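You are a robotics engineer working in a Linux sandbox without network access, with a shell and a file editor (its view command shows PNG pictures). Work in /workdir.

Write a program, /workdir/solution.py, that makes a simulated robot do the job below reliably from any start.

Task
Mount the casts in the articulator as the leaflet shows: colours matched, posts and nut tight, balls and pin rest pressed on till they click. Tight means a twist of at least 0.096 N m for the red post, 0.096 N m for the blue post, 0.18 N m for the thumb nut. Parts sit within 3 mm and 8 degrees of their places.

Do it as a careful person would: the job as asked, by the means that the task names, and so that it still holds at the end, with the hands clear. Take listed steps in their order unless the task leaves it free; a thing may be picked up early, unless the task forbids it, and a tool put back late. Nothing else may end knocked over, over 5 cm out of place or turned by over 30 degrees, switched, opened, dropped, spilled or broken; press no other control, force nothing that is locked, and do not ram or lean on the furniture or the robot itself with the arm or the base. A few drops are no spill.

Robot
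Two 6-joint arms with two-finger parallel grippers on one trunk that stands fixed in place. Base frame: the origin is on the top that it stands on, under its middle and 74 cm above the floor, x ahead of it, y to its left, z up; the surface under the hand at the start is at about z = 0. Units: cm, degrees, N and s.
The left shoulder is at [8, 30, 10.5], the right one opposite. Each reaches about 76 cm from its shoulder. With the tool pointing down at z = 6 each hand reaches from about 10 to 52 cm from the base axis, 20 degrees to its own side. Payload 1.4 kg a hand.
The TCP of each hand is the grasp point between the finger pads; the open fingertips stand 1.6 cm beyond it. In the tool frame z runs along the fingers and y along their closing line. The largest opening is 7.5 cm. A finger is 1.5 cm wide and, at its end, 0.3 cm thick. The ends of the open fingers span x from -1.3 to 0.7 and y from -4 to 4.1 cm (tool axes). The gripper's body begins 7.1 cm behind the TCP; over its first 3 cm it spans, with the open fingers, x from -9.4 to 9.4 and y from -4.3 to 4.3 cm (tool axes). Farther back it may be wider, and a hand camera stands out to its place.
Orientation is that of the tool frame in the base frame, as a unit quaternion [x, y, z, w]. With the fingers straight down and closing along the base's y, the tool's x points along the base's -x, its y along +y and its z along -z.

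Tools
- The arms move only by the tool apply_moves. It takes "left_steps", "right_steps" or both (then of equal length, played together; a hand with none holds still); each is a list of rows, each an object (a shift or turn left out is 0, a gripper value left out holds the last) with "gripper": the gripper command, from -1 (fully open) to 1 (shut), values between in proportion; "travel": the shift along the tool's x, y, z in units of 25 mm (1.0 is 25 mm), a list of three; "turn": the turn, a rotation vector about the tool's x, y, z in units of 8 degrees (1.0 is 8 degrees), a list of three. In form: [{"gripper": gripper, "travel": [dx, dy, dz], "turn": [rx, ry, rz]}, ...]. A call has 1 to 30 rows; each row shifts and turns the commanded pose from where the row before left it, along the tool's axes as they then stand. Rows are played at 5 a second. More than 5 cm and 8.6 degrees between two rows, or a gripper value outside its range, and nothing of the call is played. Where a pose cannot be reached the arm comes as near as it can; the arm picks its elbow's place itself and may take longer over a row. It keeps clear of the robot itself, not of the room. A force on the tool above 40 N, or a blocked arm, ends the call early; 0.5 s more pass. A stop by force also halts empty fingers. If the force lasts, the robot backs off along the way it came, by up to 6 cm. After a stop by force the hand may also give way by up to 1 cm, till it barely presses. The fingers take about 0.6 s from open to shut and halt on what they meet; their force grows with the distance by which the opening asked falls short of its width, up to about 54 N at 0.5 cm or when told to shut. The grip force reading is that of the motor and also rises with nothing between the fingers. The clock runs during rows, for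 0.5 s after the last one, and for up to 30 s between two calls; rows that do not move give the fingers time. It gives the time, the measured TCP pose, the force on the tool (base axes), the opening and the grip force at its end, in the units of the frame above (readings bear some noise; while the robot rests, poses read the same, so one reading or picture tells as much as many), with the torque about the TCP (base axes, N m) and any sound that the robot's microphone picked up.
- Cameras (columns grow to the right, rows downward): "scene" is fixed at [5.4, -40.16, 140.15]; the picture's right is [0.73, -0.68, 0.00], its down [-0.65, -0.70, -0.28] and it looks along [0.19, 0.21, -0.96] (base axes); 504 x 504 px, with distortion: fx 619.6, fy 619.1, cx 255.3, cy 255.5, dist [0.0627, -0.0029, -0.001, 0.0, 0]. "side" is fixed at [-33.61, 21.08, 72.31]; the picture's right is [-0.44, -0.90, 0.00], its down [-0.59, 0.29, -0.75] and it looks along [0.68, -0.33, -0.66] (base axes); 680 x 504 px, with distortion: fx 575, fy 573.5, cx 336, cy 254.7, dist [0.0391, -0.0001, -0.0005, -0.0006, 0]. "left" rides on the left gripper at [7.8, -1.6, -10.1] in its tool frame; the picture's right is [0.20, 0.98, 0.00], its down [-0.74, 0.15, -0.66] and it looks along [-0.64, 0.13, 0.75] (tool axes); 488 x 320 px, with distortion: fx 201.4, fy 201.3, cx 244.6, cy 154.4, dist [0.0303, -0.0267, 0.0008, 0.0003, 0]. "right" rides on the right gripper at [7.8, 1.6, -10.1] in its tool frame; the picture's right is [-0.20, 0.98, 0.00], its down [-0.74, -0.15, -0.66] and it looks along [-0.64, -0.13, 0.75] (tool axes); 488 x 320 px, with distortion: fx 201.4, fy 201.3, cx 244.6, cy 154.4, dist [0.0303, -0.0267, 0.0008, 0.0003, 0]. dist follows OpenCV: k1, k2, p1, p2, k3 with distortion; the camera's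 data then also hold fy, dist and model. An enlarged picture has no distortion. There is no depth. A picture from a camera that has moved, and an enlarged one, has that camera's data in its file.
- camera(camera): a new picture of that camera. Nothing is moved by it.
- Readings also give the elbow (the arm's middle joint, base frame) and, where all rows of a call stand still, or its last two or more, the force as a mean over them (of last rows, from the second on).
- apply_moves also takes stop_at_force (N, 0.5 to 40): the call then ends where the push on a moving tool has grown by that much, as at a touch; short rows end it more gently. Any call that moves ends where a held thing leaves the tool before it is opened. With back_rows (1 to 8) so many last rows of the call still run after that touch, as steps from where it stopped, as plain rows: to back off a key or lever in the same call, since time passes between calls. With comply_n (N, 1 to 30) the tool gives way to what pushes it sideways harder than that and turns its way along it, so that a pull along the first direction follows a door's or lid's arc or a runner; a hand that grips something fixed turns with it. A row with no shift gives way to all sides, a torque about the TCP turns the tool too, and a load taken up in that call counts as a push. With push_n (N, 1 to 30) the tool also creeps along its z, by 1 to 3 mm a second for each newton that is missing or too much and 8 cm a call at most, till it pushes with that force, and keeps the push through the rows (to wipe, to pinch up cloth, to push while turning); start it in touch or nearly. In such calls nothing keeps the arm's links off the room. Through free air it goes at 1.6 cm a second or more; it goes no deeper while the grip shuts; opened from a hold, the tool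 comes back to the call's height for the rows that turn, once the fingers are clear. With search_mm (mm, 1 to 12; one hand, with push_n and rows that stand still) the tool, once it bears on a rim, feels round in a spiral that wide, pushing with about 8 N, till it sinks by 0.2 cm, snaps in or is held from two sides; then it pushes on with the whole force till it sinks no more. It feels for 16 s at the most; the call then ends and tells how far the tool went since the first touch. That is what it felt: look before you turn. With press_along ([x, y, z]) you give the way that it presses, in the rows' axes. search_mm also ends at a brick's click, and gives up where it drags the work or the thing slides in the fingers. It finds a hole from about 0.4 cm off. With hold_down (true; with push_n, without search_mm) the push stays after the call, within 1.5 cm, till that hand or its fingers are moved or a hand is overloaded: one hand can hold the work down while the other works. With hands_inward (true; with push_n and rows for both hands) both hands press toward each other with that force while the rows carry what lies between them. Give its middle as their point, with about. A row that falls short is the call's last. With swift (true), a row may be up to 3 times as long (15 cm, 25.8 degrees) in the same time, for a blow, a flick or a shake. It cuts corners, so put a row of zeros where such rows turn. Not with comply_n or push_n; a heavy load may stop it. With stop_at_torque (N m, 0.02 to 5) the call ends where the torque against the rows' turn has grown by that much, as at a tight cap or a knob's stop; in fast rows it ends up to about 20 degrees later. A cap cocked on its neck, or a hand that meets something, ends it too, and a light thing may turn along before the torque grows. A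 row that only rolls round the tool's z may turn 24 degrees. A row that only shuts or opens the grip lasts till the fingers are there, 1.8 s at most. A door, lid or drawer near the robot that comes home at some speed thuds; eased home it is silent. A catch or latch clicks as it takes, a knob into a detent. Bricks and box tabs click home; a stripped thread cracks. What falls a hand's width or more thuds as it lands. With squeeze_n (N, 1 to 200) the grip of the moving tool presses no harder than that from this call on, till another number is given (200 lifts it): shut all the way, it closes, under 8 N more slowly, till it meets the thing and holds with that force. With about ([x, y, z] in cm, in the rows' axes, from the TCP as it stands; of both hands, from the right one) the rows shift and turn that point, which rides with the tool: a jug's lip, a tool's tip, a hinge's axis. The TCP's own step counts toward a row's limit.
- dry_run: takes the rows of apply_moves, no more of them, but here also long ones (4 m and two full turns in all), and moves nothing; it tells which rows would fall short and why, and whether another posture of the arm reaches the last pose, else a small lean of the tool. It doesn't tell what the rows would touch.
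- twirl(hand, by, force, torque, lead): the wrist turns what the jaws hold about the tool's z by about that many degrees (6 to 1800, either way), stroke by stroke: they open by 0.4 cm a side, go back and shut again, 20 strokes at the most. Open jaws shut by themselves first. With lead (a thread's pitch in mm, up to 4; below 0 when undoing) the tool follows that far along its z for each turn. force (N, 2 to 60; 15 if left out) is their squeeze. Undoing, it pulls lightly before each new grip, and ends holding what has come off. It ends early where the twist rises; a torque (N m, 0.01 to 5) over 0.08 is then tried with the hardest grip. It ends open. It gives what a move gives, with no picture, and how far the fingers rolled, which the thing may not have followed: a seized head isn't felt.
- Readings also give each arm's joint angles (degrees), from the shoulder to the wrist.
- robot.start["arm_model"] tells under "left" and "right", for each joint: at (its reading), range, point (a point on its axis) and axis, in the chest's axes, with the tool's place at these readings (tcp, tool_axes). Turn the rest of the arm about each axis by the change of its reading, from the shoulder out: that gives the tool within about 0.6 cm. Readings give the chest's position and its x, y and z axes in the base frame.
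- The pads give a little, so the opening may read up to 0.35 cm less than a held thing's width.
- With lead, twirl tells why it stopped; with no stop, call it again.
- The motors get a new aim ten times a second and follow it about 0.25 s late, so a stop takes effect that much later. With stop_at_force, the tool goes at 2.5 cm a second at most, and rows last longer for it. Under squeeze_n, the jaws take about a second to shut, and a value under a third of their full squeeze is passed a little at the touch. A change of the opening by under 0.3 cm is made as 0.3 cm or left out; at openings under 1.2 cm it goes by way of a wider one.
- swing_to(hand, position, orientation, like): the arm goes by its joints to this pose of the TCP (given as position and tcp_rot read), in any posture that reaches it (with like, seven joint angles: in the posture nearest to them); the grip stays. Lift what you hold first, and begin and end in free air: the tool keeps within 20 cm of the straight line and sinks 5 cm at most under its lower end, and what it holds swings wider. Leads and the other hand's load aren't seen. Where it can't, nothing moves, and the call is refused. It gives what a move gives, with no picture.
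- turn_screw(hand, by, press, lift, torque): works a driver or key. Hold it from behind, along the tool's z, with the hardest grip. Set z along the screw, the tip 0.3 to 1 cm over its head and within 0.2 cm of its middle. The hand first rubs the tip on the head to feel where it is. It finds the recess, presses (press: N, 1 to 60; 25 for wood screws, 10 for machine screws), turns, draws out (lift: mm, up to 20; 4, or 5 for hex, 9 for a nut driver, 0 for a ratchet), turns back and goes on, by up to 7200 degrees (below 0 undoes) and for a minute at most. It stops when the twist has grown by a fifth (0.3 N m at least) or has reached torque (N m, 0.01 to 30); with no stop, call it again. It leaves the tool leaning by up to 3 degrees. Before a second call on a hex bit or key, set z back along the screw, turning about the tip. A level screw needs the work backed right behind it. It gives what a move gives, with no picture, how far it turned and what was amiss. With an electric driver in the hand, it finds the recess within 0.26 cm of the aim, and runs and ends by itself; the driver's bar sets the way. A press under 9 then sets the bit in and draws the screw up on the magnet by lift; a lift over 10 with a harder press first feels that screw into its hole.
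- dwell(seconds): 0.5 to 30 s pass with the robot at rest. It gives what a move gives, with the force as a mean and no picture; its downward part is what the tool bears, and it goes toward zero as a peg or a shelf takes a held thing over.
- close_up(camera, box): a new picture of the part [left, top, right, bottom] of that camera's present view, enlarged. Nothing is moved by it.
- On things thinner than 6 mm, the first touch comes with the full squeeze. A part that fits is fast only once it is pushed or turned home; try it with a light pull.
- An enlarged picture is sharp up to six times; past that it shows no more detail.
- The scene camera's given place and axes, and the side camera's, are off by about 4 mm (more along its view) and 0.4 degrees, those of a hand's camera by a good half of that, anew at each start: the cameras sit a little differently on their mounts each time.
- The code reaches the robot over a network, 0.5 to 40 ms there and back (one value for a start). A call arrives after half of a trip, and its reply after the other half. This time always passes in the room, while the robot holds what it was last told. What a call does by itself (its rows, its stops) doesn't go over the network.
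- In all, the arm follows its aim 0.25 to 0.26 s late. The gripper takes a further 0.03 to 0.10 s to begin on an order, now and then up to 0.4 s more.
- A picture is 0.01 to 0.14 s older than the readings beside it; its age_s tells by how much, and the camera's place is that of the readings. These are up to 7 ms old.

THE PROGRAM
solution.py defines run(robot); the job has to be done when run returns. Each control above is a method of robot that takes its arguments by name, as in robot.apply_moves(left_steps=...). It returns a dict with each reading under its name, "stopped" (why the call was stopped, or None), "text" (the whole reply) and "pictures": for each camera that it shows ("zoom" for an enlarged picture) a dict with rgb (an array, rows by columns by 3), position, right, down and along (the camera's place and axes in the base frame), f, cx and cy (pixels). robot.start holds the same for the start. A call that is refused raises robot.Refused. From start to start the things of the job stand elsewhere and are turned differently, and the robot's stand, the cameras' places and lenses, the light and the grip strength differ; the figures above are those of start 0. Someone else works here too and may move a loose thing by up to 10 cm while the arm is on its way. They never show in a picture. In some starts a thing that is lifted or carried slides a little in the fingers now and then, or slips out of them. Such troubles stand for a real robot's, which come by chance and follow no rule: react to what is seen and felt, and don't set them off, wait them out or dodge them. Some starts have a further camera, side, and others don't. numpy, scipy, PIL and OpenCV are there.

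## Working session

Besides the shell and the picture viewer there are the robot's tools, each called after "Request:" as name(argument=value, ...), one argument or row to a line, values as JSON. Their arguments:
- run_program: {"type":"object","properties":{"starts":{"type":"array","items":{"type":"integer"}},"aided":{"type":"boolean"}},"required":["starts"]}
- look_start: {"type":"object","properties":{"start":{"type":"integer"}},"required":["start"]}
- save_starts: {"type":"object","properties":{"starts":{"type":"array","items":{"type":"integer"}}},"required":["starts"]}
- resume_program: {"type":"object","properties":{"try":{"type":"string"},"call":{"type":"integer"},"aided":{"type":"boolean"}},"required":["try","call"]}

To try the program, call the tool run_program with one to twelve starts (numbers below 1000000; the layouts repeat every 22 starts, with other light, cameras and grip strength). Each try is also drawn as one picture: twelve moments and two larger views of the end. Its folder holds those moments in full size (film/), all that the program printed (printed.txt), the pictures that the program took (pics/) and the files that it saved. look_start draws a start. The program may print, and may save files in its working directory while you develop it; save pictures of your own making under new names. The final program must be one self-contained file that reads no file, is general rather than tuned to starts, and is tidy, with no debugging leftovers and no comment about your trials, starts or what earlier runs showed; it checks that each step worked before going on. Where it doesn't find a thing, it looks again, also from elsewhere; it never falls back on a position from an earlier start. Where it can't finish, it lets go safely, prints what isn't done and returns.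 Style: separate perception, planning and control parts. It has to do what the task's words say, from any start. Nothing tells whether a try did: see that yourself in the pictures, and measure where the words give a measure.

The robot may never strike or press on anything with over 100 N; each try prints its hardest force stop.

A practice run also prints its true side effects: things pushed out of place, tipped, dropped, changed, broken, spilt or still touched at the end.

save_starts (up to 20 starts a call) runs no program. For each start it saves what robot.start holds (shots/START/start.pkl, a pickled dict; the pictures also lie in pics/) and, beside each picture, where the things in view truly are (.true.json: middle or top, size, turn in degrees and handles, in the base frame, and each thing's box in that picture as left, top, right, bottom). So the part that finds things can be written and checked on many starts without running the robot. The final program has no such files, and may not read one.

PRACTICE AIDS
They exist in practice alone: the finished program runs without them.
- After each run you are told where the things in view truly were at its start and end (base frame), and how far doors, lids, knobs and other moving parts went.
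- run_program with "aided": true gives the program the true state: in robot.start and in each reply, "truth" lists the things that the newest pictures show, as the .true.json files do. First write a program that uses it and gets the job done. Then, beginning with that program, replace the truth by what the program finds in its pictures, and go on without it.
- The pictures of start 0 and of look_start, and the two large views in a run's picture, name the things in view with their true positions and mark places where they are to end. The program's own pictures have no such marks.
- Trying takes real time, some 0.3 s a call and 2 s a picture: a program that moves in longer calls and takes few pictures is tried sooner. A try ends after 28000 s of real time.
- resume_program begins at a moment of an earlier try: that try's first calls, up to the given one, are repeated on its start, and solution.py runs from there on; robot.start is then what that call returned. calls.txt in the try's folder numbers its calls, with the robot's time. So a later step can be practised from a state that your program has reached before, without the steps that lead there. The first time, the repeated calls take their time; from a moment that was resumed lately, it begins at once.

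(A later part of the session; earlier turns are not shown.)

```bash
cd /workdir && cat src/a_geometry.py src/b_shapes.py src/b_things.py
```

```text
"""Mount the casts in the dental articulator.

The file has five parts: geometry, shapes of the parts, perception, planning and control; the
job at its end puts them together. Lengths are in cm, angles in radians unless a name says
otherwise, and a pose is a 4 x 4 matrix.
"""
import functools
import itertools
from dataclasses import dataclass, replace

import cv2
import numpy as np
from scipy.linalg import block_diag
from scipy.spatial.transform import Rotation

# ======================================================================================
# Geometry
# ======================================================================================

DEG = np.pi / 180
X, Y, Z = np.eye(3)


def norm(v):
    return np.linalg.norm(v, axis=-1)


def unit(v):
    return v / (norm(v)[..., None] + 1e-12)


def wrap(angle):
    return (angle + np.pi) % (2 * np.pi) - np.pi


def rot(vector):
    """Rotation matrices of one or many rotation vectors."""
    return Rotation.from_rotvec(vector).as_matrix()


def rotvec(matrix):
    return Rotation.from_matrix(matrix).as_rotvec()


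def turn_onto(a, b):
    """The least rotation that takes direction a onto direction b."""
    axis = np.cross(a, b)
    return rot(unit(axis) * np.arctan2(norm(axis), a @ b))


def pose(position=(0, 0, 0), rotation=np.eye(3)):
    position, rotation = np.asarray(position, float), np.asarray(rotation, float)
    out = np.zeros(np.broadcast_shapes(position.shape[:-1], rotation.shape[:-2]) + (4, 4))
    out[..., :3, :3], out[..., :3, 3], out[..., 3, 3] = rotation, position, 1
    return out


def flat_pose(x, y, yaw=0.0, z=0.0):
    return pose((x, y, z), rot(yaw * Z))


def yaw_of(T):
    return np.arctan2(T[1, 0] - T[0, 1], T[0, 0] + T[1, 1])


def inverse(T):
    back = np.swapaxes(T[..., :3, :3], -1, -2)
    return pose(-(back @ T[..., :3, 3:])[..., 0], back)


def carry(T, points):
    """Points (n x 3) given in the frame T, in T's parent frame; T may be a stack of poses."""
    return points @ np.swapaxes(T[..., :3, :3], -1, -2) + T[..., None, :3, 3]


def point(T, p):
    return T[..., :3, :3] @ np.asarray(p, float) + T[..., :3, 3]


def shifted(T, shift):
    """T moved by a shift given in its parent frame."""
    return pose(T[..., :3, 3] + shift, T[..., :3, :3])


def turned(T, rotation, centre):
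    """T turned about a point of its parent frame."""
    return pose(centre - rotation @ centre, rotation) @ T


def nudge(step):
    """The pose of a small step: three shifts, then a rotation vector."""
    return pose(step[..., :3], rot(step[..., 3:]))


def step_of(T):
    return np.concatenate([T[..., :3, 3], rotvec(T[..., :3, :3])], -1)


def adjoint(T):
    """The matrix that expresses a small step of the frame T in T's parent frame."""
    out = np.zeros((6, 6))
    out[:3, :3] = out[3:, 3:] = T[:3, :3]
    out[:3, 3:] = np.cross(T[:3, 3], T[:3, :3].T).T
    return out


def between(A, B, fractions):
    """Poses along the straight way from A to B."""
    f = np.asarray(fractions, float)[:, None]
    spin = rotvec(A[:3, :3].T @ B[:3, :3])
    return pose(A[:3, 3] + f * (B[:3, 3] - A[:3, 3]), A[:3, :3] @ rot(f * spin))


def gap(A, B):
    """Distance and angle between two poses."""
    return norm(A[:3, 3] - B[:3, 3]), norm(rotvec(A[:3, :3].T @ B[:3, :3]))
# ======================================================================================
# Shapes of the parts
# ======================================================================================

EDGE_SPACING = 0.12
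ROUND = 40


def circle(radius, x=0.0, y=0.0):
    a = np.arange(ROUND) * 2 * np.pi / ROUND
    return np.c_[x + radius * np.cos(a), y + radius * np.sin(a)]


def rectangle(x0, x1, y0, y1, radius=0.0):
    if not radius:
        return np.array([(x1, y1), (x0, y1), (x0, y0), (x1, y0)], float)
    centres = rectangle(x0 + radius, x1 - radius, y0 + radius, y1 - radius)
    return np.array([c + radius * np.array([np.cos(a), np.sin(a)])
                     for k, c in enumerate(centres) for a in (k + np.arange(4) / 3) * np.pi / 2])


def mirrored(*right_half):
    """An outline from its right half, listed from the front to the back."""
    return np.array(list(right_half) + [(-x, y) for x, y in right_half[::-1] if x], float)


def inset(outline, by):
    along = unit(np.roll(outline, -1, 0) - outline)
    inward = np.c_[-along[:, 1], along[:, 0]]
    before = np.roll(inward, 1, 0)
    return outline + by * (inward + before) / (1 + (inward * before).sum(1))[:, None]


def level(outline, z):
    return np.c_[outline, np.full(len(outline), z)]


@dataclass
class Solid:
    """A convex solid through rings of points; one that isn't drawn only hides what is behind it."""
    rings: np.ndarray
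    colour: str
    drawn: bool = True

    def __post_init__(self):
        low, high = self.rings[:-1], self.rings[1:]
        self.sides = unit(np.cross(np.roll(low, -1, 1) - high, np.roll(high, -1, 1) - low))
        self.ends = unit(np.array([np.cross(r - r.mean(0), np.roll(r, -1, 0) - r.mean(0)).sum(0) * s
                                   for r, s in ((self.rings[0], -1), (self.rings[-1], 1))]))
        every = 2 if self.rings.shape[1] == ROUND else 1
        self.normals = np.vstack([self.sides[:, ::every].reshape(-1, 3), self.ends])
        on_faces = np.vstack([low[:, ::every].reshape(-1, 3), self.rings[[0, -1], 0]])
        self.offsets = (self.normals * on_faces).sum(1)
        self.corners = self.rings.reshape(-1, 3)
        self.centre = (self.corners.min(0) + self.corners.max(0)) / 2
        self.radius = norm(self.corners - self.centre).max()

    def edges(self):
        """Each edge's two ends and the normals of its two faces."""
        count = self.rings.shape[1]
        faces = np.concatenate([np.tile(self.ends[0], (1, count, 1)), self.sides, np.tile(self.ends[1], (1, count, 1))])
        around = self.rings, np.roll(self.rings, -1, 1), faces[:-1], faces[1:]
        upward = self.rings[:-1], self.rings[1:], np.roll(self.sides, 1, 1), self.sides
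        return [np.vstack([a.reshape(-1, 3), b.reshape(-1, 3)]) for a, b in zip(around, upward)]

    def contains(self, points):
        return (points @ self.normals.T - self.offsets).max(1) < 0

    def entry(self, eye, points):
        """At which share of its way each ray from the eye to a point enters this solid; inf where it doesn't."""
        rays = points - eye
        near = np.flatnonzero(norm(np.cross(unit(rays), self.centre - eye)) < self.radius)
        speed = rays[near] @ self.normals.T
        reached = (self.offsets - self.normals @ eye) / np.where(np.abs(speed) < 1e-9, 1e-9, speed)
        enter = np.where(speed < 0, reached, 0).max(1, initial=0)
        leave = np.where(speed < 0, 1, reached).min(1, initial=1)
        out = np.full(len(points), np.inf)
        out[near] = np.where(enter < leave, enter, np.inf)
        return out

    def blocks(self, eye, points):
        return np.isfinite(self.entry(eye, points))


def prism(outline, z0, z1, colour, top=0.0, bottom=0.0, drawn=True):
    """An upright prism; top and bottom are the sizes of its chamfers."""
    rings = [level(inset(outline, bottom), z0)] if bottom else []
    rings += [level(outline, z0 + bottom), level(outline, z1 - top)]
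    rings += [level(inset(outline, top), z1)] if top else []
    return Solid(np.array(rings), colour, drawn)


@dataclass
class Mark:
    """A flat mark or the mouth of a hole, on a face that looks up (1) or down (-1)."""
    outline: np.ndarray
    z: float
    colour: str
    facing: int = 1

    def covers(self, points):
        along, towards = np.roll(self.outline, -1, 0) - self.outline, points[:, None, :2] - self.outline
        left = along[:, 0] * towards[..., 1] - along[:, 1] * towards[..., 0]
        return (left > 0).all(1) & (np.abs(points[:, 2] - self.z) < 0.1)


def along_edges(a, b):
    """Evenly spaced points on edges: their edge, place, direction and share of its length."""
    counts = np.maximum(np.round(norm(b - a) / EDGE_SPACING), 1).astype(int)
    edge = np.repeat(np.arange(len(a)), counts)
    fraction = (np.concatenate([np.arange(n) for n in counts]) + 0.5) / counts[edge]
    return edge, a[edge] + fraction[:, None] * (b - a)[edge], unit(b - a)[edge], (norm(b - a) / counts)[edge]


class Shape:
    """What a thing looks like: convex solids, flat marks and at most one ball (centre, radius)."""

    def __init__(self, solids, marks=(), ball=None):
        self.solids, self.marks, self.ball = list(solids), list(marks), ball
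        rows = [self._solid_edges(s) for s in self.solids if s.drawn] + [self._mark_edges(m) for m in self.marks]
        self.points, self.tangents, self.first, self.second, self.lengths, self.sharp, self.hollow = (
            np.concatenate(column) for column in zip(*rows))
        if ball:
            centre, radius = ball
            rings = [level(circle(radius * np.cos(a)), centre[2] + radius * np.sin(a)) for a in np.linspace(-1.3, 1.3, 7)]
            self.solids.append(Solid(np.array(rings), "grey", drawn=False))
        self.corners = np.vstack([s.corners for s in self.solids])
        self.centre = (self.corners.min(0) + self.corners.max(0)) / 2
        self.radius = norm(self.corners - self.centre).max()

    def _solid_edges(self, solid):
        a, b, first, second = solid.edges()
        edge, points, tangents, lengths = along_edges(a, b)
        first, second = first[edge], second[edge]
        cosine = (first * second).sum(1, keepdims=True)
        others = [s for s in self.solids if s.drawn and s is not solid]

        def buried(offset, solids=others):
            return np.any([s.contains(points + 0.015 * offset) for s in solids] + [np.zeros(len(points), bool)], 0)

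        def seamless(face, other):
            beyond = 2 * unit(other - cosine * face)
            return buried(beyond - face, [s for s in others if s.colour == solid.colour]) & ~buried(beyond + face)

        off_first, off_second = buried(first - second / 2), buried(second - first / 2)
        hollow = buried(first + second)
        keep = np.where(hollow, off_first ^ off_second, ~(off_first | off_second))
        keep &= ~(seamless(first, second) | seamless(second, first))
        first, second = (np.where((hollow & off)[:, None], -n, n) for off, n in ((off_first, first), (off_second, second)))
        return [v[keep] for v in (points, tangents, first, second, lengths, cosine[:, 0] < np.cos(33 * DEG), hollow)]

    @staticmethod
    def _mark_edges(mark):
        ring = level(mark.outline, mark.z)
        _, points, tangents, lengths = along_edges(ring, np.roll(ring, -1, 0))
        normals, yes = np.tile(mark.facing * Z, (len(points), 1)), np.ones(len(points), bool)
        return points, tangents, normals, normals, lengths, yes, ~yes

    def outline(self, eye):
        """The edge points that face an eye: place, direction, length, a way off the surface, rim or not."""
        sight = unit(eye - self.points)
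        a, b = (sight * self.first).sum(1), (sight * self.second).sum(1)
        rim = ((a > 0) != (b > 0)) & ~self.hollow
        use = rim | (self.sharp & (np.minimum(a, b) > 0.08))
        rows = [self.points[use], self.tangents[use], self.lengths[use], unit(self.first + self.second)[use], rim[use]]
        if self.ball:
            centre, radius = self.ball
            back = radius ** 2 / norm(eye - centre)
            frame = turn_onto(Z, unit(eye - centre))
            ring = level(circle(np.sqrt(radius ** 2 - back ** 2)), back) @ frame.T
            extra = [centre + ring, unit(np.cross(frame[:, 2], ring)), np.full(ROUND, 2 * np.pi * radius / ROUND),
                     unit(ring), np.ones(ROUND, bool)]
            rows = [np.concatenate(pair) for pair in zip(rows, extra)]
        return rows

    def colours_seen(self, eye, points):
        """For rays from the eye to points: at which share of their way they meet the shape, and its colour there."""
        entries = np.array([solid.entry(eye, points) for solid in self.solids])
        shares, colours = entries.min(0), np.array([s.colour for s in self.solids], object)[entries.argmin(0)]
        for mark in self.marks:
            colours[mark.covers(eye + shares.clip(0, 1)[:, None] * (points - eye))] = mark.colour
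        return shares, colours


class Blob:
    """Balls (x, y, z, radius) that only hide what is behind them."""

    def __init__(self, balls):
        self.balls, self.solids = balls, [self]
        self.centre = balls[:, :3].mean(0)
        self.radius = (norm(balls[:, :3] - self.centre) + balls[:, 3]).max()

    def blocks(self, eye, points):
        rays, centres = points - eye, self.balls[:, :3] - eye
        nearest = (rays @ centres.T / (rays ** 2).sum(1, keepdims=True)).clip(0, 1)
        return (norm(nearest[..., None] * rays[:, None] - centres) < self.balls[:, 3]).any(1)




def key_block(z, colour):
    return prism(mirrored((0.85, -0.9), (1.35, 0.9)), z, z + 0.6, colour, top=0.12)


def base_shape():
    plates = [prism(outline, 0.3, 1.5, "grey", 0.1, 0.1)
              for outline in (rectangle(-7.4, 7.4, 4.1, 7.5, 0.8), rectangle(-3.2, 3.2, -8.8, 4.4, 1.2))]
    studs = [prism(circle(0.3, x, 5.8), 1.5, 2.7, "grey", 0.08) for x in (-5.5, 5.5)]
    discs = [Mark(circle(1.3, x, 5.8), 1.5, colour) for x, colour in ((-5.5, "red"), (5.5, "blue"))]
    return Shape(plates + studs + [key_block(1.5, "grey"), prism(circle(0.5, 0, -6.8), 1.5, 2.2, "grey", 0.12)], discs)


def post_shape(colour):
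    return Shape([prism(circle(0.9), 0, 6.75, colour), prism(circle(0.44), 6.75, 8.8, "grey", 0.12)])


def ball_shape(colour):
    return Shape([prism(circle(0.89), 0.03, 1.3, colour)], [Mark(circle(0.57), 0.03, colour, -1)], (1.88 * Z, 0.7))


def plate_shape(colour, top):
    return Shape([prism(circle(2.8), 0, 0.97, colour), top], [Mark(mirrored((0, -2.52), (0.42, -1.79)), 1.0, "white")])


def upper_arm_shape():
    sockets = [prism(rectangle(x, x + 2.57, 4.5, 7.07, 0.25), 0, 1.58, "black") for x in (-6.8, 4.23)]
    bars = [prism(rectangle(-1.19, 1.19, -5.77, 4.6), 0.36, 1.18, "grey"),
            prism(rectangle(-4.23, 4.23, 4.6, 6.96), 0.36, 1.18, "grey")]
    holes = [Mark(circle(0.35), 1.18, "black"), Mark(circle(0.34, 0, -6.8), 1.58, "black")]
    return Shape(sockets + bars + [prism(circle(1.08, 0, -6.8), 0, 1.58, "grey")], holes)


CAST = mirrored((1.27, -2.8), (2.64, -1.19), (3.33, 1.77), (2.635, 2.79))
TEETH = mirrored((0.8, -2.0), (2.0, -1.2), (2.7, 0.2), (3.05, 1.7), (2.8, 2.2))
BITE = mirrored((0, -2.74), (1.45, -2.37), (2.7, -1.14), (3.3, 1.05), (3.04, 1.55), (0, 2.35))
SHAPES = {
    "base": base_shape(),
    "board": Shape([prism(rectangle(-7.5, 7.5, -2.4, 2.4), 0, 0.8, "white"), prism(circle(1.1, 5.2), 0.8, 4.2, "white")],
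                   [Mark(circle(0.46, 5.2), 4.2, "grey")]),
    "red post": post_shape("red"),
    "blue post": post_shape("blue"),
    "beam": Shape([prism(rectangle(-6.82, 6.82, -1.1, 1.1, 0.52), 0, 0.95, "grey")],
                  [Mark(circle(0.51, x), 0.97, "black") for x in (-5.5, 5.5)]),
    "red ball": ball_shape("red"),
    "blue ball": ball_shape("blue"),
    "green plate": plate_shape("green", key_block(0.99, "green")),
    "pin rest": Shape([prism(circle(1.5), 0, 1.12, "white")], [Mark(circle(0.5), 1.2, "grey")]),
    "lower cast": Shape([prism(inset(CAST, 0.08), 0, 1.2, "white"), prism(CAST, 1.2, 2.28, "yellow"),
                         prism(TEETH, 2.27, 3.75, "yellow", drawn=False)]),
    "wax bite": Shape([prism(BITE, 0, 0.97, "pink")], [Mark(inset(BITE, 0.24), 0.97, "pink")]),
    "upper cast": Shape([prism(TEETH, -0.05, 1.31, "slate", drawn=False), prism(CAST, 1.3, 2.6, "slate"),
                         prism(inset(CAST, 0.03), 2.6, 3.68, "white"), key_block(3.69, "white")]),
    "orange plate": plate_shape("orange", prism(circle(0.29), 0.97, 3.0, "grey", 0.08)),
    "upper arm": upper_arm_shape(),
    "incisal pin": Shape([prism(circle(0.3), 0, 10.0, "grey"), prism(circle(0.71), 10.0, 11.58, "grey")]),
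    "thumb nut": Shape([prism(circle(1.38), 0.55, 1.56, "black"), prism(circle(0.8), 0, 0.55, "black", drawn=False)],
                       [Mark(circle(0.42), 1.62, "black")]),
    "leaflet": Shape([prism(rectangle(-21, 21, 0, 30.3), -0.4, 0, "paper")]),
    "wax box": Shape([prism(rectangle(-9, 9, -4.5, 4.5), 0, 4, "red")], [Mark(rectangle(-8.9, 8.9, -3.6, -0.6), 4, "white")]),
    "putty tub": Shape([prism(circle(4.5), 0, 1.3, "white"), prism(circle(4.5), 1.3, 5.8, "blue", 0.4),
                        prism(circle(4.1), 5.8, 7.5, "blue")]),
}
SCENERY = ("leaflet", "wax box", "putty tub")
IN_BOARD = {"red post": pose((-5.2, 0, 0.8)), "blue post": pose((0, 0, 0.8)), "incisal pin": pose((5.2, 0, 1.2))}
ROUND_PARTS = {"red post", "blue post", "red ball", "blue ball", "pin rest", "incisal pin", "thumb nut", "putty tub"}


def lies(T):
    return abs(T[2, 2]) < 0.45


def lying_pose(name, x, y, yaw):
    """A round part on its side, with its middle over (x, y) and its top towards yaw."""
    shape = SHAPES[name]
    T = pose((x, y, 0), rot(yaw * Z) @ rot((87.6 if name == "incisal pin" else 90) * DEG * Y)) @ pose(-shape.centre)
    return shifted(T, -carry(T, shape.corners)[:, 2].min() * Z)


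def stances(name):
    """The ways in which a thing may rest on the table, with its middle over the origin."""
    upright = pose(rotation=rot(60 * DEG * X * (name == "leaflet")))
    upright = shifted(upright, -point(upright, SHAPES[name].centre) * (1, 1, 0))
    lying = lying_pose(name, 0, 0, 0)
    return [lying] if name == "incisal pin" else [lying, upright] if name[-4:] in ("ball", "post") else [upright]


def hand_shape(opening, margin=0.2):
    """The fingers and the hand's body, a little enlarged: they hide what is behind them."""
    def finger(side):
        rings = [level(rectangle(left - margin, 0.55 + margin,
                                 *sorted((side * (opening / 2 - margin / 2), side * (opening / 2 + thick + margin)))), z)
                 for z, left, thick in ((-4.7, -9.4, 2.4), (1.6 + margin, -1.0, 0.3))]
        return Solid(np.array(rings), "black", drawn=False)

    return Shape([finger(1), finger(-1), prism(rectangle(-9.4, 1, -6.5, 6.5), -8, -4.5, "black")])
```

```bash
cd /workdir && cat src/c_belief.py src/c_vision.py
```

```text
# ======================================================================================
# Perception: one joint belief about the arms' errors and the places of things
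# ======================================================================================


def spread(shift, turn):
    """The covariance of a small step with these standard deviations (cm; degrees)."""
    return np.diag(np.r_[np.broadcast_to(shift, 3), np.broadcast_to(turn, 3) * DEG] ** 2)


class HandError:
    """How a hand's true pose differs from its reading.

    The values are a shift and a lean of the arm's foot, then for each joint an offset, its give
    under the arm's weight and a wandering rest. Play in the gears is followed from the readings.
    """
    GIVE = np.array([0, 0.045, 0.045, 0.3, 0.5, 0]) * DEG
    WANDER = np.array([0.07, 0.06, 0.08, 0.15, 0.13, 0.15]) * DEG
    PRIOR = np.r_[1.1, 0.9, 0.5, np.array([0.7, 0.7, 0.7, 0.6, 0.6, 3.0, 3.0, 3.5]) * DEG, 0.5 * GIVE, WANDER]
    PLAY = np.array([0.12, 0, 0, 0.04, 0.05, 0.02]) * DEG

    def __init__(self, chain, at, read):
        self.chain, self.at, self.values = chain, at, np.zeros(len(self.PRIOR))
        self.wandering = slice(at.stop - 6, at.stop)
        self.joints, self.play = chain.solve(read)[0], np.zeros(6)

    @property
    def footing(self):
        return shifted(turned(np.eye(4), rot(np.r_[self.values[3:5], 0]), self.chain.foot), self.values[:3])

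    def joint_errors(self, joints):
        offsets, give, wander = self.values[5:].reshape(3, 6)
        return offsets + (self.GIVE + give) * self.chain.torques(joints) + wander

    def true_pose(self, joints):
        return self.footing @ self.chain.forward(joints + self.joint_errors(joints))

    def joints_for(self, T):
        """The joint readings at which the hand is truly at T, and the room left in their range."""
        joints, slack = self.chain.solve(inverse(self.footing) @ T)
        joints = joints - self.joint_errors(joints - self.values[5:11])
        return joints, np.where(slack < -0.9, slack, self.chain.slack(joints))

    @property
    def pose(self):
        return self.true_pose(self.joints + self.play)

    def slope(self):
        """How a step of the true pose, in its own axes, depends on the values."""
        T = self.pose
        of_foot = adjoint(inverse(shifted(T, -self.chain.foot)))[:, :5]
        rates = self.chain.rates(self.joints + self.joint_errors(self.joints))
        rates = np.vstack([T[:3, :3].T @ rates[:3], T[:3, :3].T @ rates[3:]])
        return np.hstack([of_foot, rates, rates * self.chain.torques(self.joints), rates])


@dataclass
class Frame:
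    """A thing or a camera: its pose in its parent's frame, and its place in the covariance."""
    parent: str
    pose: np.ndarray
    at: slice


class Belief:
    """A Kalman filter over frames that hang on the room (None), on a hand or on each other."""

    def __init__(self):
        self.covariance = np.zeros((0, 0))
        self.frames, self.hands = {}, {}

    def _grow(self, count):
        self.covariance = np.pad(self.covariance, (0, count))
        return slice(len(self.covariance) - count, len(self.covariance))

    def _reset(self, at, covariance):
        self.covariance[at], self.covariance[:, at] = 0, 0
        self.covariance[at, at] = covariance

    def add_hand(self, side, chain, read):
        hand = self.hands[side] = HandError(chain, self._grow(len(HandError.PRIOR)), read)
        self._reset(hand.at, np.diag(hand.PRIOR ** 2))

    def put(self, name, parent, T, covariance):
        """Say anew where a frame is in its parent, forgetting what was known of it."""
        at = self.frames[name].at if name in self.frames else self._grow(6)
        self.frames[name] = Frame(parent, T, at)
        self._reset(at, covariance)

    def lose(self, name):
        """Forget where a thing is. Till it is found again it lies far under the floor, with all that rides on it."""
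        self.put(name, None, pose(-1000 * Z), np.zeros((6, 6)))

    def known(self, names):
        return [name for name in names if self.pose(name)[2, 3] > -100]

    def loosen(self, name, covariance):
        at = self.frames[name].at
        self.covariance[at, at] += covariance

    def _fade(self, at, kept, covariance):
        self.covariance[at] *= kept
        self.covariance[:, at] *= kept
        self.covariance[at, at] += (1 - kept ** 2) * covariance

    def fade(self, name, kept, covariance):
        """Let a frame's small offset from its parent partly give way to a new, unknown one."""
        frame = self.frames[name]
        frame.pose = nudge(kept * step_of(frame.pose))
        self._fade(frame.at, kept, covariance)

    def stir(self, name, shift, turn):
        """Allow for a slide and a spin of a thing on what it rests on (cm; degrees)."""
        level_axes = adjoint(pose(rotation=self.pose(name)[:3, :3].T))
        self.loosen(name, level_axes @ spread((shift, shift, 0), (0, 0, turn)) @ level_axes.T)

    def shake(self, side, turn):
        """Allow for a bend of each joint of an arm by about this many degrees."""
        at = self.hands[side].wandering
        self.covariance[at, at] += (turn * DEG) ** 2 * np.eye(6)

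    def hang(self, name, parent):
        """Let a frame ride with another parent from now on."""
        T, slope = self.relative(name, parent)
        frame = self.frames[name]
        self.covariance[frame.at] = slope @ self.covariance
        self.covariance[:, frame.at] = self.covariance @ slope.T
        frame.parent, frame.pose = parent, T

    def follow(self, side, read):
        """Take a hand's new reading."""
        hand = self.hands[side]
        joints = hand.chain.solve(read)[0]
        way = norm((joints - hand.joints) * JOINT_WEIGHTS)
        hand.play = np.clip(hand.play - (joints - hand.joints), -hand.PLAY, hand.PLAY)
        hand.joints = joints
        kept = np.exp(-(way + min(10 * way, 2)) / 20)
        hand.values[-6:] *= kept
        self._fade(hand.wandering, kept, np.diag(hand.WANDER ** 2))

    def root(self, name):
        """The hand that a frame rides with, or None."""
        return self.root(self.frames[name].parent) if name in self.frames else name

    def pose(self, name):
        if name is None or name in self.hands:
            return self.hands[name].pose if name else np.eye(4)
        return self.pose(self.frames[name].parent) @ self.frames[name].pose

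    def _slope(self, name):
        slope = np.zeros((6, len(self.covariance)))
        if name in self.hands:
            slope[:, self.hands[name].at] = self.hands[name].slope()
        elif name is not None:
            frame = self.frames[name]
            slope = adjoint(inverse(frame.pose)) @ self._slope(frame.parent)
            slope[:, frame.at] = np.eye(6)
        return slope

    def relative(self, name, other):
        """A frame's pose in another, and how a step of it depends on the filter's state."""
        T = inverse(self.pose(other)) @ self.pose(name)
        return T, self._slope(name) - adjoint(inverse(T)) @ self._slope(other)

    def expect(self, names, other):
        """The poses of frames in another, and their joint covariance."""
        poses, slopes = zip(*(self.relative(name, other) for name in names))
        return poses, np.vstack(slopes) @ self.covariance @ np.vstack(slopes).T

    def surprise(self, name, other, T, information, gradient):
        """A finding's squared distance from what was expected, in standard deviations."""
        (expected,), covariance = self.expect([name], other)
        off = step_of(inverse(expected) @ T)
        return off @ np.linalg.solve(np.eye(6) + information @ covariance, information @ off + 2 * gradient)

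    def absorb(self, findings):
        """Take in findings (name, other frame, pose in it, information, gradient)."""
        information = block_diag(*(f[3] for f in findings))
        gradient = np.concatenate([f[4] for f in findings])
        taken = np.zeros(len(self.covariance))
        for _ in range(3):
            poses, slopes = zip(*(self.relative(*f[:2]) for f in findings))
            slope = np.vstack(slopes)
            off = np.concatenate([step_of(inverse(f[2]) @ T) for f, T in zip(findings, poses)])
            shared = self.covariance @ slope.T
            gain = np.linalg.solve(np.eye(len(off)) + slope @ shared @ information, shared.T).T
            step = gain @ (gradient + information @ (slope @ taken - off)) - taken
            taken += step
            for hand in self.hands.values():
                hand.values += step[hand.at]
            for frame in self.frames.values():
                frame.pose = frame.pose @ nudge(step[frame.at])
        self.covariance -= gain @ information @ shared.T
        self.covariance = (self.covariance + self.covariance.T) / 2

    def insist(self, name, other, T, shift, turn):
        """Take in that a frame is at T in another, within these deviations (cm; degrees)."""
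        self.absorb([(name, other, T, np.diag(1 / spread(shift, turn).diagonal()), np.zeros(6))])
# ======================================================================================
# Perception: fitting shapes to pictures
# ======================================================================================


class Picture:
    """A picture without distortion, and the pose that the robot gives for its camera."""

    def __init__(self, data):
        self.rgb = np.ascontiguousarray(data["rgb"], np.float32)
        self.size = np.array(self.rgb.shape[1::-1])
        self.focal, self.centre = data["f"], np.array([data["cx"], data["cy"]]) - 0.5
        self.read_pose = camera_pose(data)
        self._gradients = {}

    def project(self, points):
        return self.focal * points[..., :2] / np.maximum(points[..., 2:], 0.5) + self.centre

    def inside(self, pixels, border=3):
        return ((pixels > border) & (pixels < self.size - 1 - border)).all(-1)

    def gradients(self, blur):
        """The colour gradients along columns and rows, and the brightness, at one blur."""
        if blur not in self._gradients:
            soft = cv2.GaussianBlur(self.rgb, (0, 0), blur)
            slopes = [cv2.Sobel(soft, cv2.CV_32F, dx, 1 - dx, scale=1 / 8) for dx in (1, 0)]
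            self._gradients[blur] = *slopes, cv2.GaussianBlur(self.rgb.mean(2), (0, 0), 2 * blur) + 25
        return self._gradients[blur]


def camera_pose(data):
    return pose(data["position"], rot(rotvec(np.array([data["right"], data["down"], data["along"]]).T)))


def sample(image, pixels):
    grid = np.ascontiguousarray(pixels, np.float32).reshape(pixels.shape[0], -1, 2)
    return cv2.remap(image, grid, None, cv2.INTER_LINEAR, borderMode=cv2.BORDER_REPLICATE).reshape(
        pixels.shape[:-1] + image.shape[2:])


@dataclass
class Outline:
    """The edge points of a shape that a picture should show."""
    points: np.ndarray
    pixels: np.ndarray
    normals: np.ndarray
    weights: np.ndarray
    rim: np.ndarray
    swell: np.ndarray


def visible_outline(picture, shape, T, others=()):
    """The outline of a shape at pose T in the camera's frame; others (shape, pose) may hide it."""
    eye = inverse(T)[:3, 3]
    points, tangents, lengths, outward, rim = shape.outline(eye)
    placed = carry(T, points)
    pixels = picture.project(placed)
    shown = np.flatnonzero(picture.inside(pixels) & (placed[:, 2] > 2))
    for other, P in [(shape, T), *others]:
        probes = carry(inverse(P) @ T, points[shown] + 0.04 * outward[shown])
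        its_eye, free = inverse(P)[:3, 3], np.ones(len(shown), bool)
        if (norm(np.cross(unit(probes - its_eye), other.centre - its_eye)) < other.radius).any():
            for solid in other.solids:
                free &= ~solid.blocks(its_eye, probes)
        shown = shown[free]
    along = (picture.project(placed[shown] + 0.01 * tangents[shown] @ T[:3, :3].T) - pixels[shown]) / 0.01
    normals = unit(along)[:, ::-1] * (1, -1)
    outside = picture.project(placed[shown] + 0.01 * outward[shown] @ T[:3, :3].T) - pixels[shown]
    swell = (outside * normals).sum(1) / 0.01
    return Outline(points[shown], pixels[shown], normals, lengths[shown] * norm(along), rim[shown], swell)


def edge_candidates(picture, outline, reach, blur, count=4):
    """The strongest edges near each outline point: their offsets along its normal, and strengths."""
    gx, gy, brightness = picture.gradients(blur)
    step = max(0.5, blur / 2)
    offsets = np.arange(-np.ceil(reach / step) - 1, np.ceil(reach / step) + 2) * step
    n = outline.normals[:, None]
    t = n[..., ::-1] * (1, -1)
    places = outline.pixels[:, None] + offsets[:, None] * n
    dx, dy = (sum(sample(g, places + s * t) for s in (-1.5, 0, 1.5)) / 3 for g in (gx, gy))
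    across, along = (norm(dx * v[..., :1] + dy * v[..., 1:]) for v in (n, t))
    left, middle, right = across[:, :-2], across[:, 1:-1], across[:, 2:]
    peak = (middle > left) & (middle >= right) & picture.inside(places[:, 1:-1], 1)
    contrast = np.maximum(across - 1.5 * along, 0)[:, 1:-1] * blur / sample(brightness, places[:, 1:-1])
    strength = np.where(peak, contrast ** 2 / (contrast ** 2 + 0.04 ** 2), 0)
    exact = offsets[1:-1] + step * np.clip((right - left) / (2 * (2 * middle - left - right) + 1e-9), -0.5, 0.5)
    best = np.argsort(-strength * np.exp(-0.5 * (exact / reach) ** 2), 1)[:, :count]
    return np.take_along_axis(exact, best, 1), np.take_along_axis(strength, best, 1)


def edge_misses(picture, outline, candidates, T, width):
    """For the shape at pose T: each outline point's way to its edge, and the trust in that."""
    offsets, strengths = candidates
    moved = ((picture.project(carry(T, outline.points)) - outline.pixels) * outline.normals).sum(1)
    misses = offsets - moved[:, None]
    likely = strengths * np.exp(-0.5 * (misses / width) ** 2)
    total = likely.sum(1)
    return (likely * misses).sum(1) / (total + 1e-9), total / (total + 0.25)


def pixel_slopes(picture, points, normals, T):
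    """How far points of a shape move along these directions of the picture with a step of T."""
    placed = carry(T, points)
    pull = picture.focal / placed[:, 2:] * np.c_[normals, -(normals * placed[:, :2]).sum(1) / placed[:, 2]] @ T[:3, :3]
    return np.c_[pull, np.cross(points, pull)]


def best_shift(picture, outlines, covariance):
    """The shift in the picture that lays outlines best on its edges, given the shift's covariance."""
    pixels, normals, weights = (np.concatenate([getattr(o, k) for o in outlines]) for k in ("pixels", "normals", "weights"))
    gx, gy, brightness = picture.gradients(1.5)
    doubled = np.stack([(gx * gx - gy * gy).sum(2), 2 * (gx * gy).sum(2)], -1)
    doubled /= (norm(doubled) + (0.03 * brightness) ** 2)[..., None]
    reach = int(np.clip(3.5 * np.sqrt(covariance.diagonal().max()), 4, 160))
    field_ = cv2.GaussianBlur(doubled.astype(np.float32), (0, 0), np.clip(reach / 25, 1, 3))
    stamp = np.zeros_like(field_)
    columns, rows = np.round(pixels).astype(int).clip(0, picture.size - 1).T
    np.add.at(stamp, (rows, columns), weights[:, None] * np.c_[normals[:, 0] ** 2 - normals[:, 1] ** 2, 2 * normals.prod(1)])
    score = cv2.matchTemplate(cv2.copyMakeBorder(field_, *[reach] * 4, cv2.BORDER_CONSTANT), stamp, cv2.TM_CCORR)
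    shifts = np.stack(np.meshgrid(*[np.arange(-reach, reach + 1.0)] * 2), -1)
    unlikely = (shifts @ np.linalg.inv(covariance + 4 * np.eye(2)) * shifts).sum(-1)
    return shifts.reshape(-1, 2)[(score / score.max() - 0.02 * unlikely).argmax()]


SWELL = 0.04


@dataclass
class Fit:
    """A shape's pose in the camera's frame, and what the picture alone says about a step from it."""
    pose: np.ndarray
    information: np.ndarray
    gradient: np.ndarray
    match: float
    length: float

    @property
    def good(self):
        return self.match > 0.45 and self.length > 2


def first_guess(picture, outlines, poses, covariance, groups, scale):
    """Steps that shift each group of outlines in turn onto the picture's edges."""
    steps = np.zeros(len(covariance))
    for group in groups:
        group = [k for k in group if len(outlines[k].points) > 5]
        slope, total = np.zeros((2, len(steps))), sum(outlines[k].weights.sum() for k in group)
        for k in group:
            middle = np.tile(outlines[k].points.mean(0), (2, 1))
            slope[:, 6 * k:6 * k + 6] = pixel_slopes(picture, middle, np.eye(2), poses[k]) * outlines[k].weights.sum() / total
        doubt = slope @ covariance @ slope.T
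        if np.sqrt(doubt.trace()) > 0.12 * scale:
            moved = [(outlines[k], poses[k] @ nudge(steps[6 * k:6 * k + 6])) for k in group]
            shift = best_shift(picture, [replace(o, pixels=picture.project(carry(T, o.points))) for o, T in moved], doubt)
            gain = covariance @ slope.T @ np.linalg.inv(doubt + (0.04 * scale) ** 2 * np.eye(2))
            steps, covariance = steps + gain @ shift, covariance - gain @ slope @ covariance
    return steps


def fit_shapes(picture, shapes, poses, covariance, others=(), groups=(), start=None):
    """Fit shapes whose expected poses in the camera's frame have this joint covariance.

    Others (shape, pose) only hide them. The search sets out from the steps in start, and first
    shifts each group of shapes as a whole. A shape may look thicker or thinner by about SWELL,
    so its thickness says little about its distance.
    """
    count = len(shapes)
    steps = np.zeros((count, 6)) if start is None else start.reshape(count, 6).copy()

    def placed():
        return [T @ nudge(s) for T, s in zip(poses, steps)]

    def outlines():
        now = list(zip(shapes, placed()))
        return [visible_outline(picture, *now[k], now[:k] + now[k + 1:] + list(others)) for k in range(count)]

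    def evidence(seen, found, width):
        information, gradient, trusts = np.zeros((count, 6, 6)), np.zeros((count, 6)), [np.zeros(0)] * count
        for k, (outline, candidates, T) in enumerate(zip(seen, found, placed())):
            if candidates is not None:
                miss, trusts[k] = edge_misses(picture, outline, candidates, T, width)
                slope = np.c_[pixel_slopes(picture, outline.points, outline.normals, T), outline.swell]
                weighted = slope.T * trusts[k] * outline.weights / (25 * width ** 2)
                full, pull = weighted @ slope, weighted @ miss
                share = full[:6, 6] / (full[6, 6] + SWELL ** -2)
                information[k], gradient[k] = full[:6, :6] - np.outer(share, full[6, :6]), pull[:6] - share * pull[6]
        return information, gradient, trusts

    scale = picture.focal / np.mean([max(point(T, s.centre)[2], 5) for s, T in zip(shapes, poses)])
    if groups:
        steps += first_guess(picture, outlines(), placed(), covariance, groups, scale).reshape(count, 6)
    fine = float(np.clip(0.025 * scale, 0.7, 1.2))
    for width in (np.array([0.16, 0.09, 0.05, 0]) * scale).clip(fine):
        seen = outlines()
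        blur = 1.0 if width < 3.5 else 1.5
        found = [edge_candidates(picture, o, 3 * width, blur) if len(o.points) else None for o in seen]
        for _ in range(5):
            information, gradient, _ = evidence(seen, found, width)
            information = block_diag(*information)
            pulled = gradient.ravel() + information @ steps.ravel()
            steps = (covariance @ np.linalg.solve(np.eye(6 * count) + information @ covariance, pulled)).reshape(-1, 6)
    fits = []
    for outline, T, information, gradient, trust in zip(seen, placed(), *evidence(seen, found, fine)):
        weights = outline.weights * np.where(outline.rim, 1, 0.5)
        match = float(trust @ weights / (weights.sum() + 1e-9) / 0.8)
        fits.append(Fit(T, information, gradient, match, outline.weights.sum() / scale))
    return fits
```

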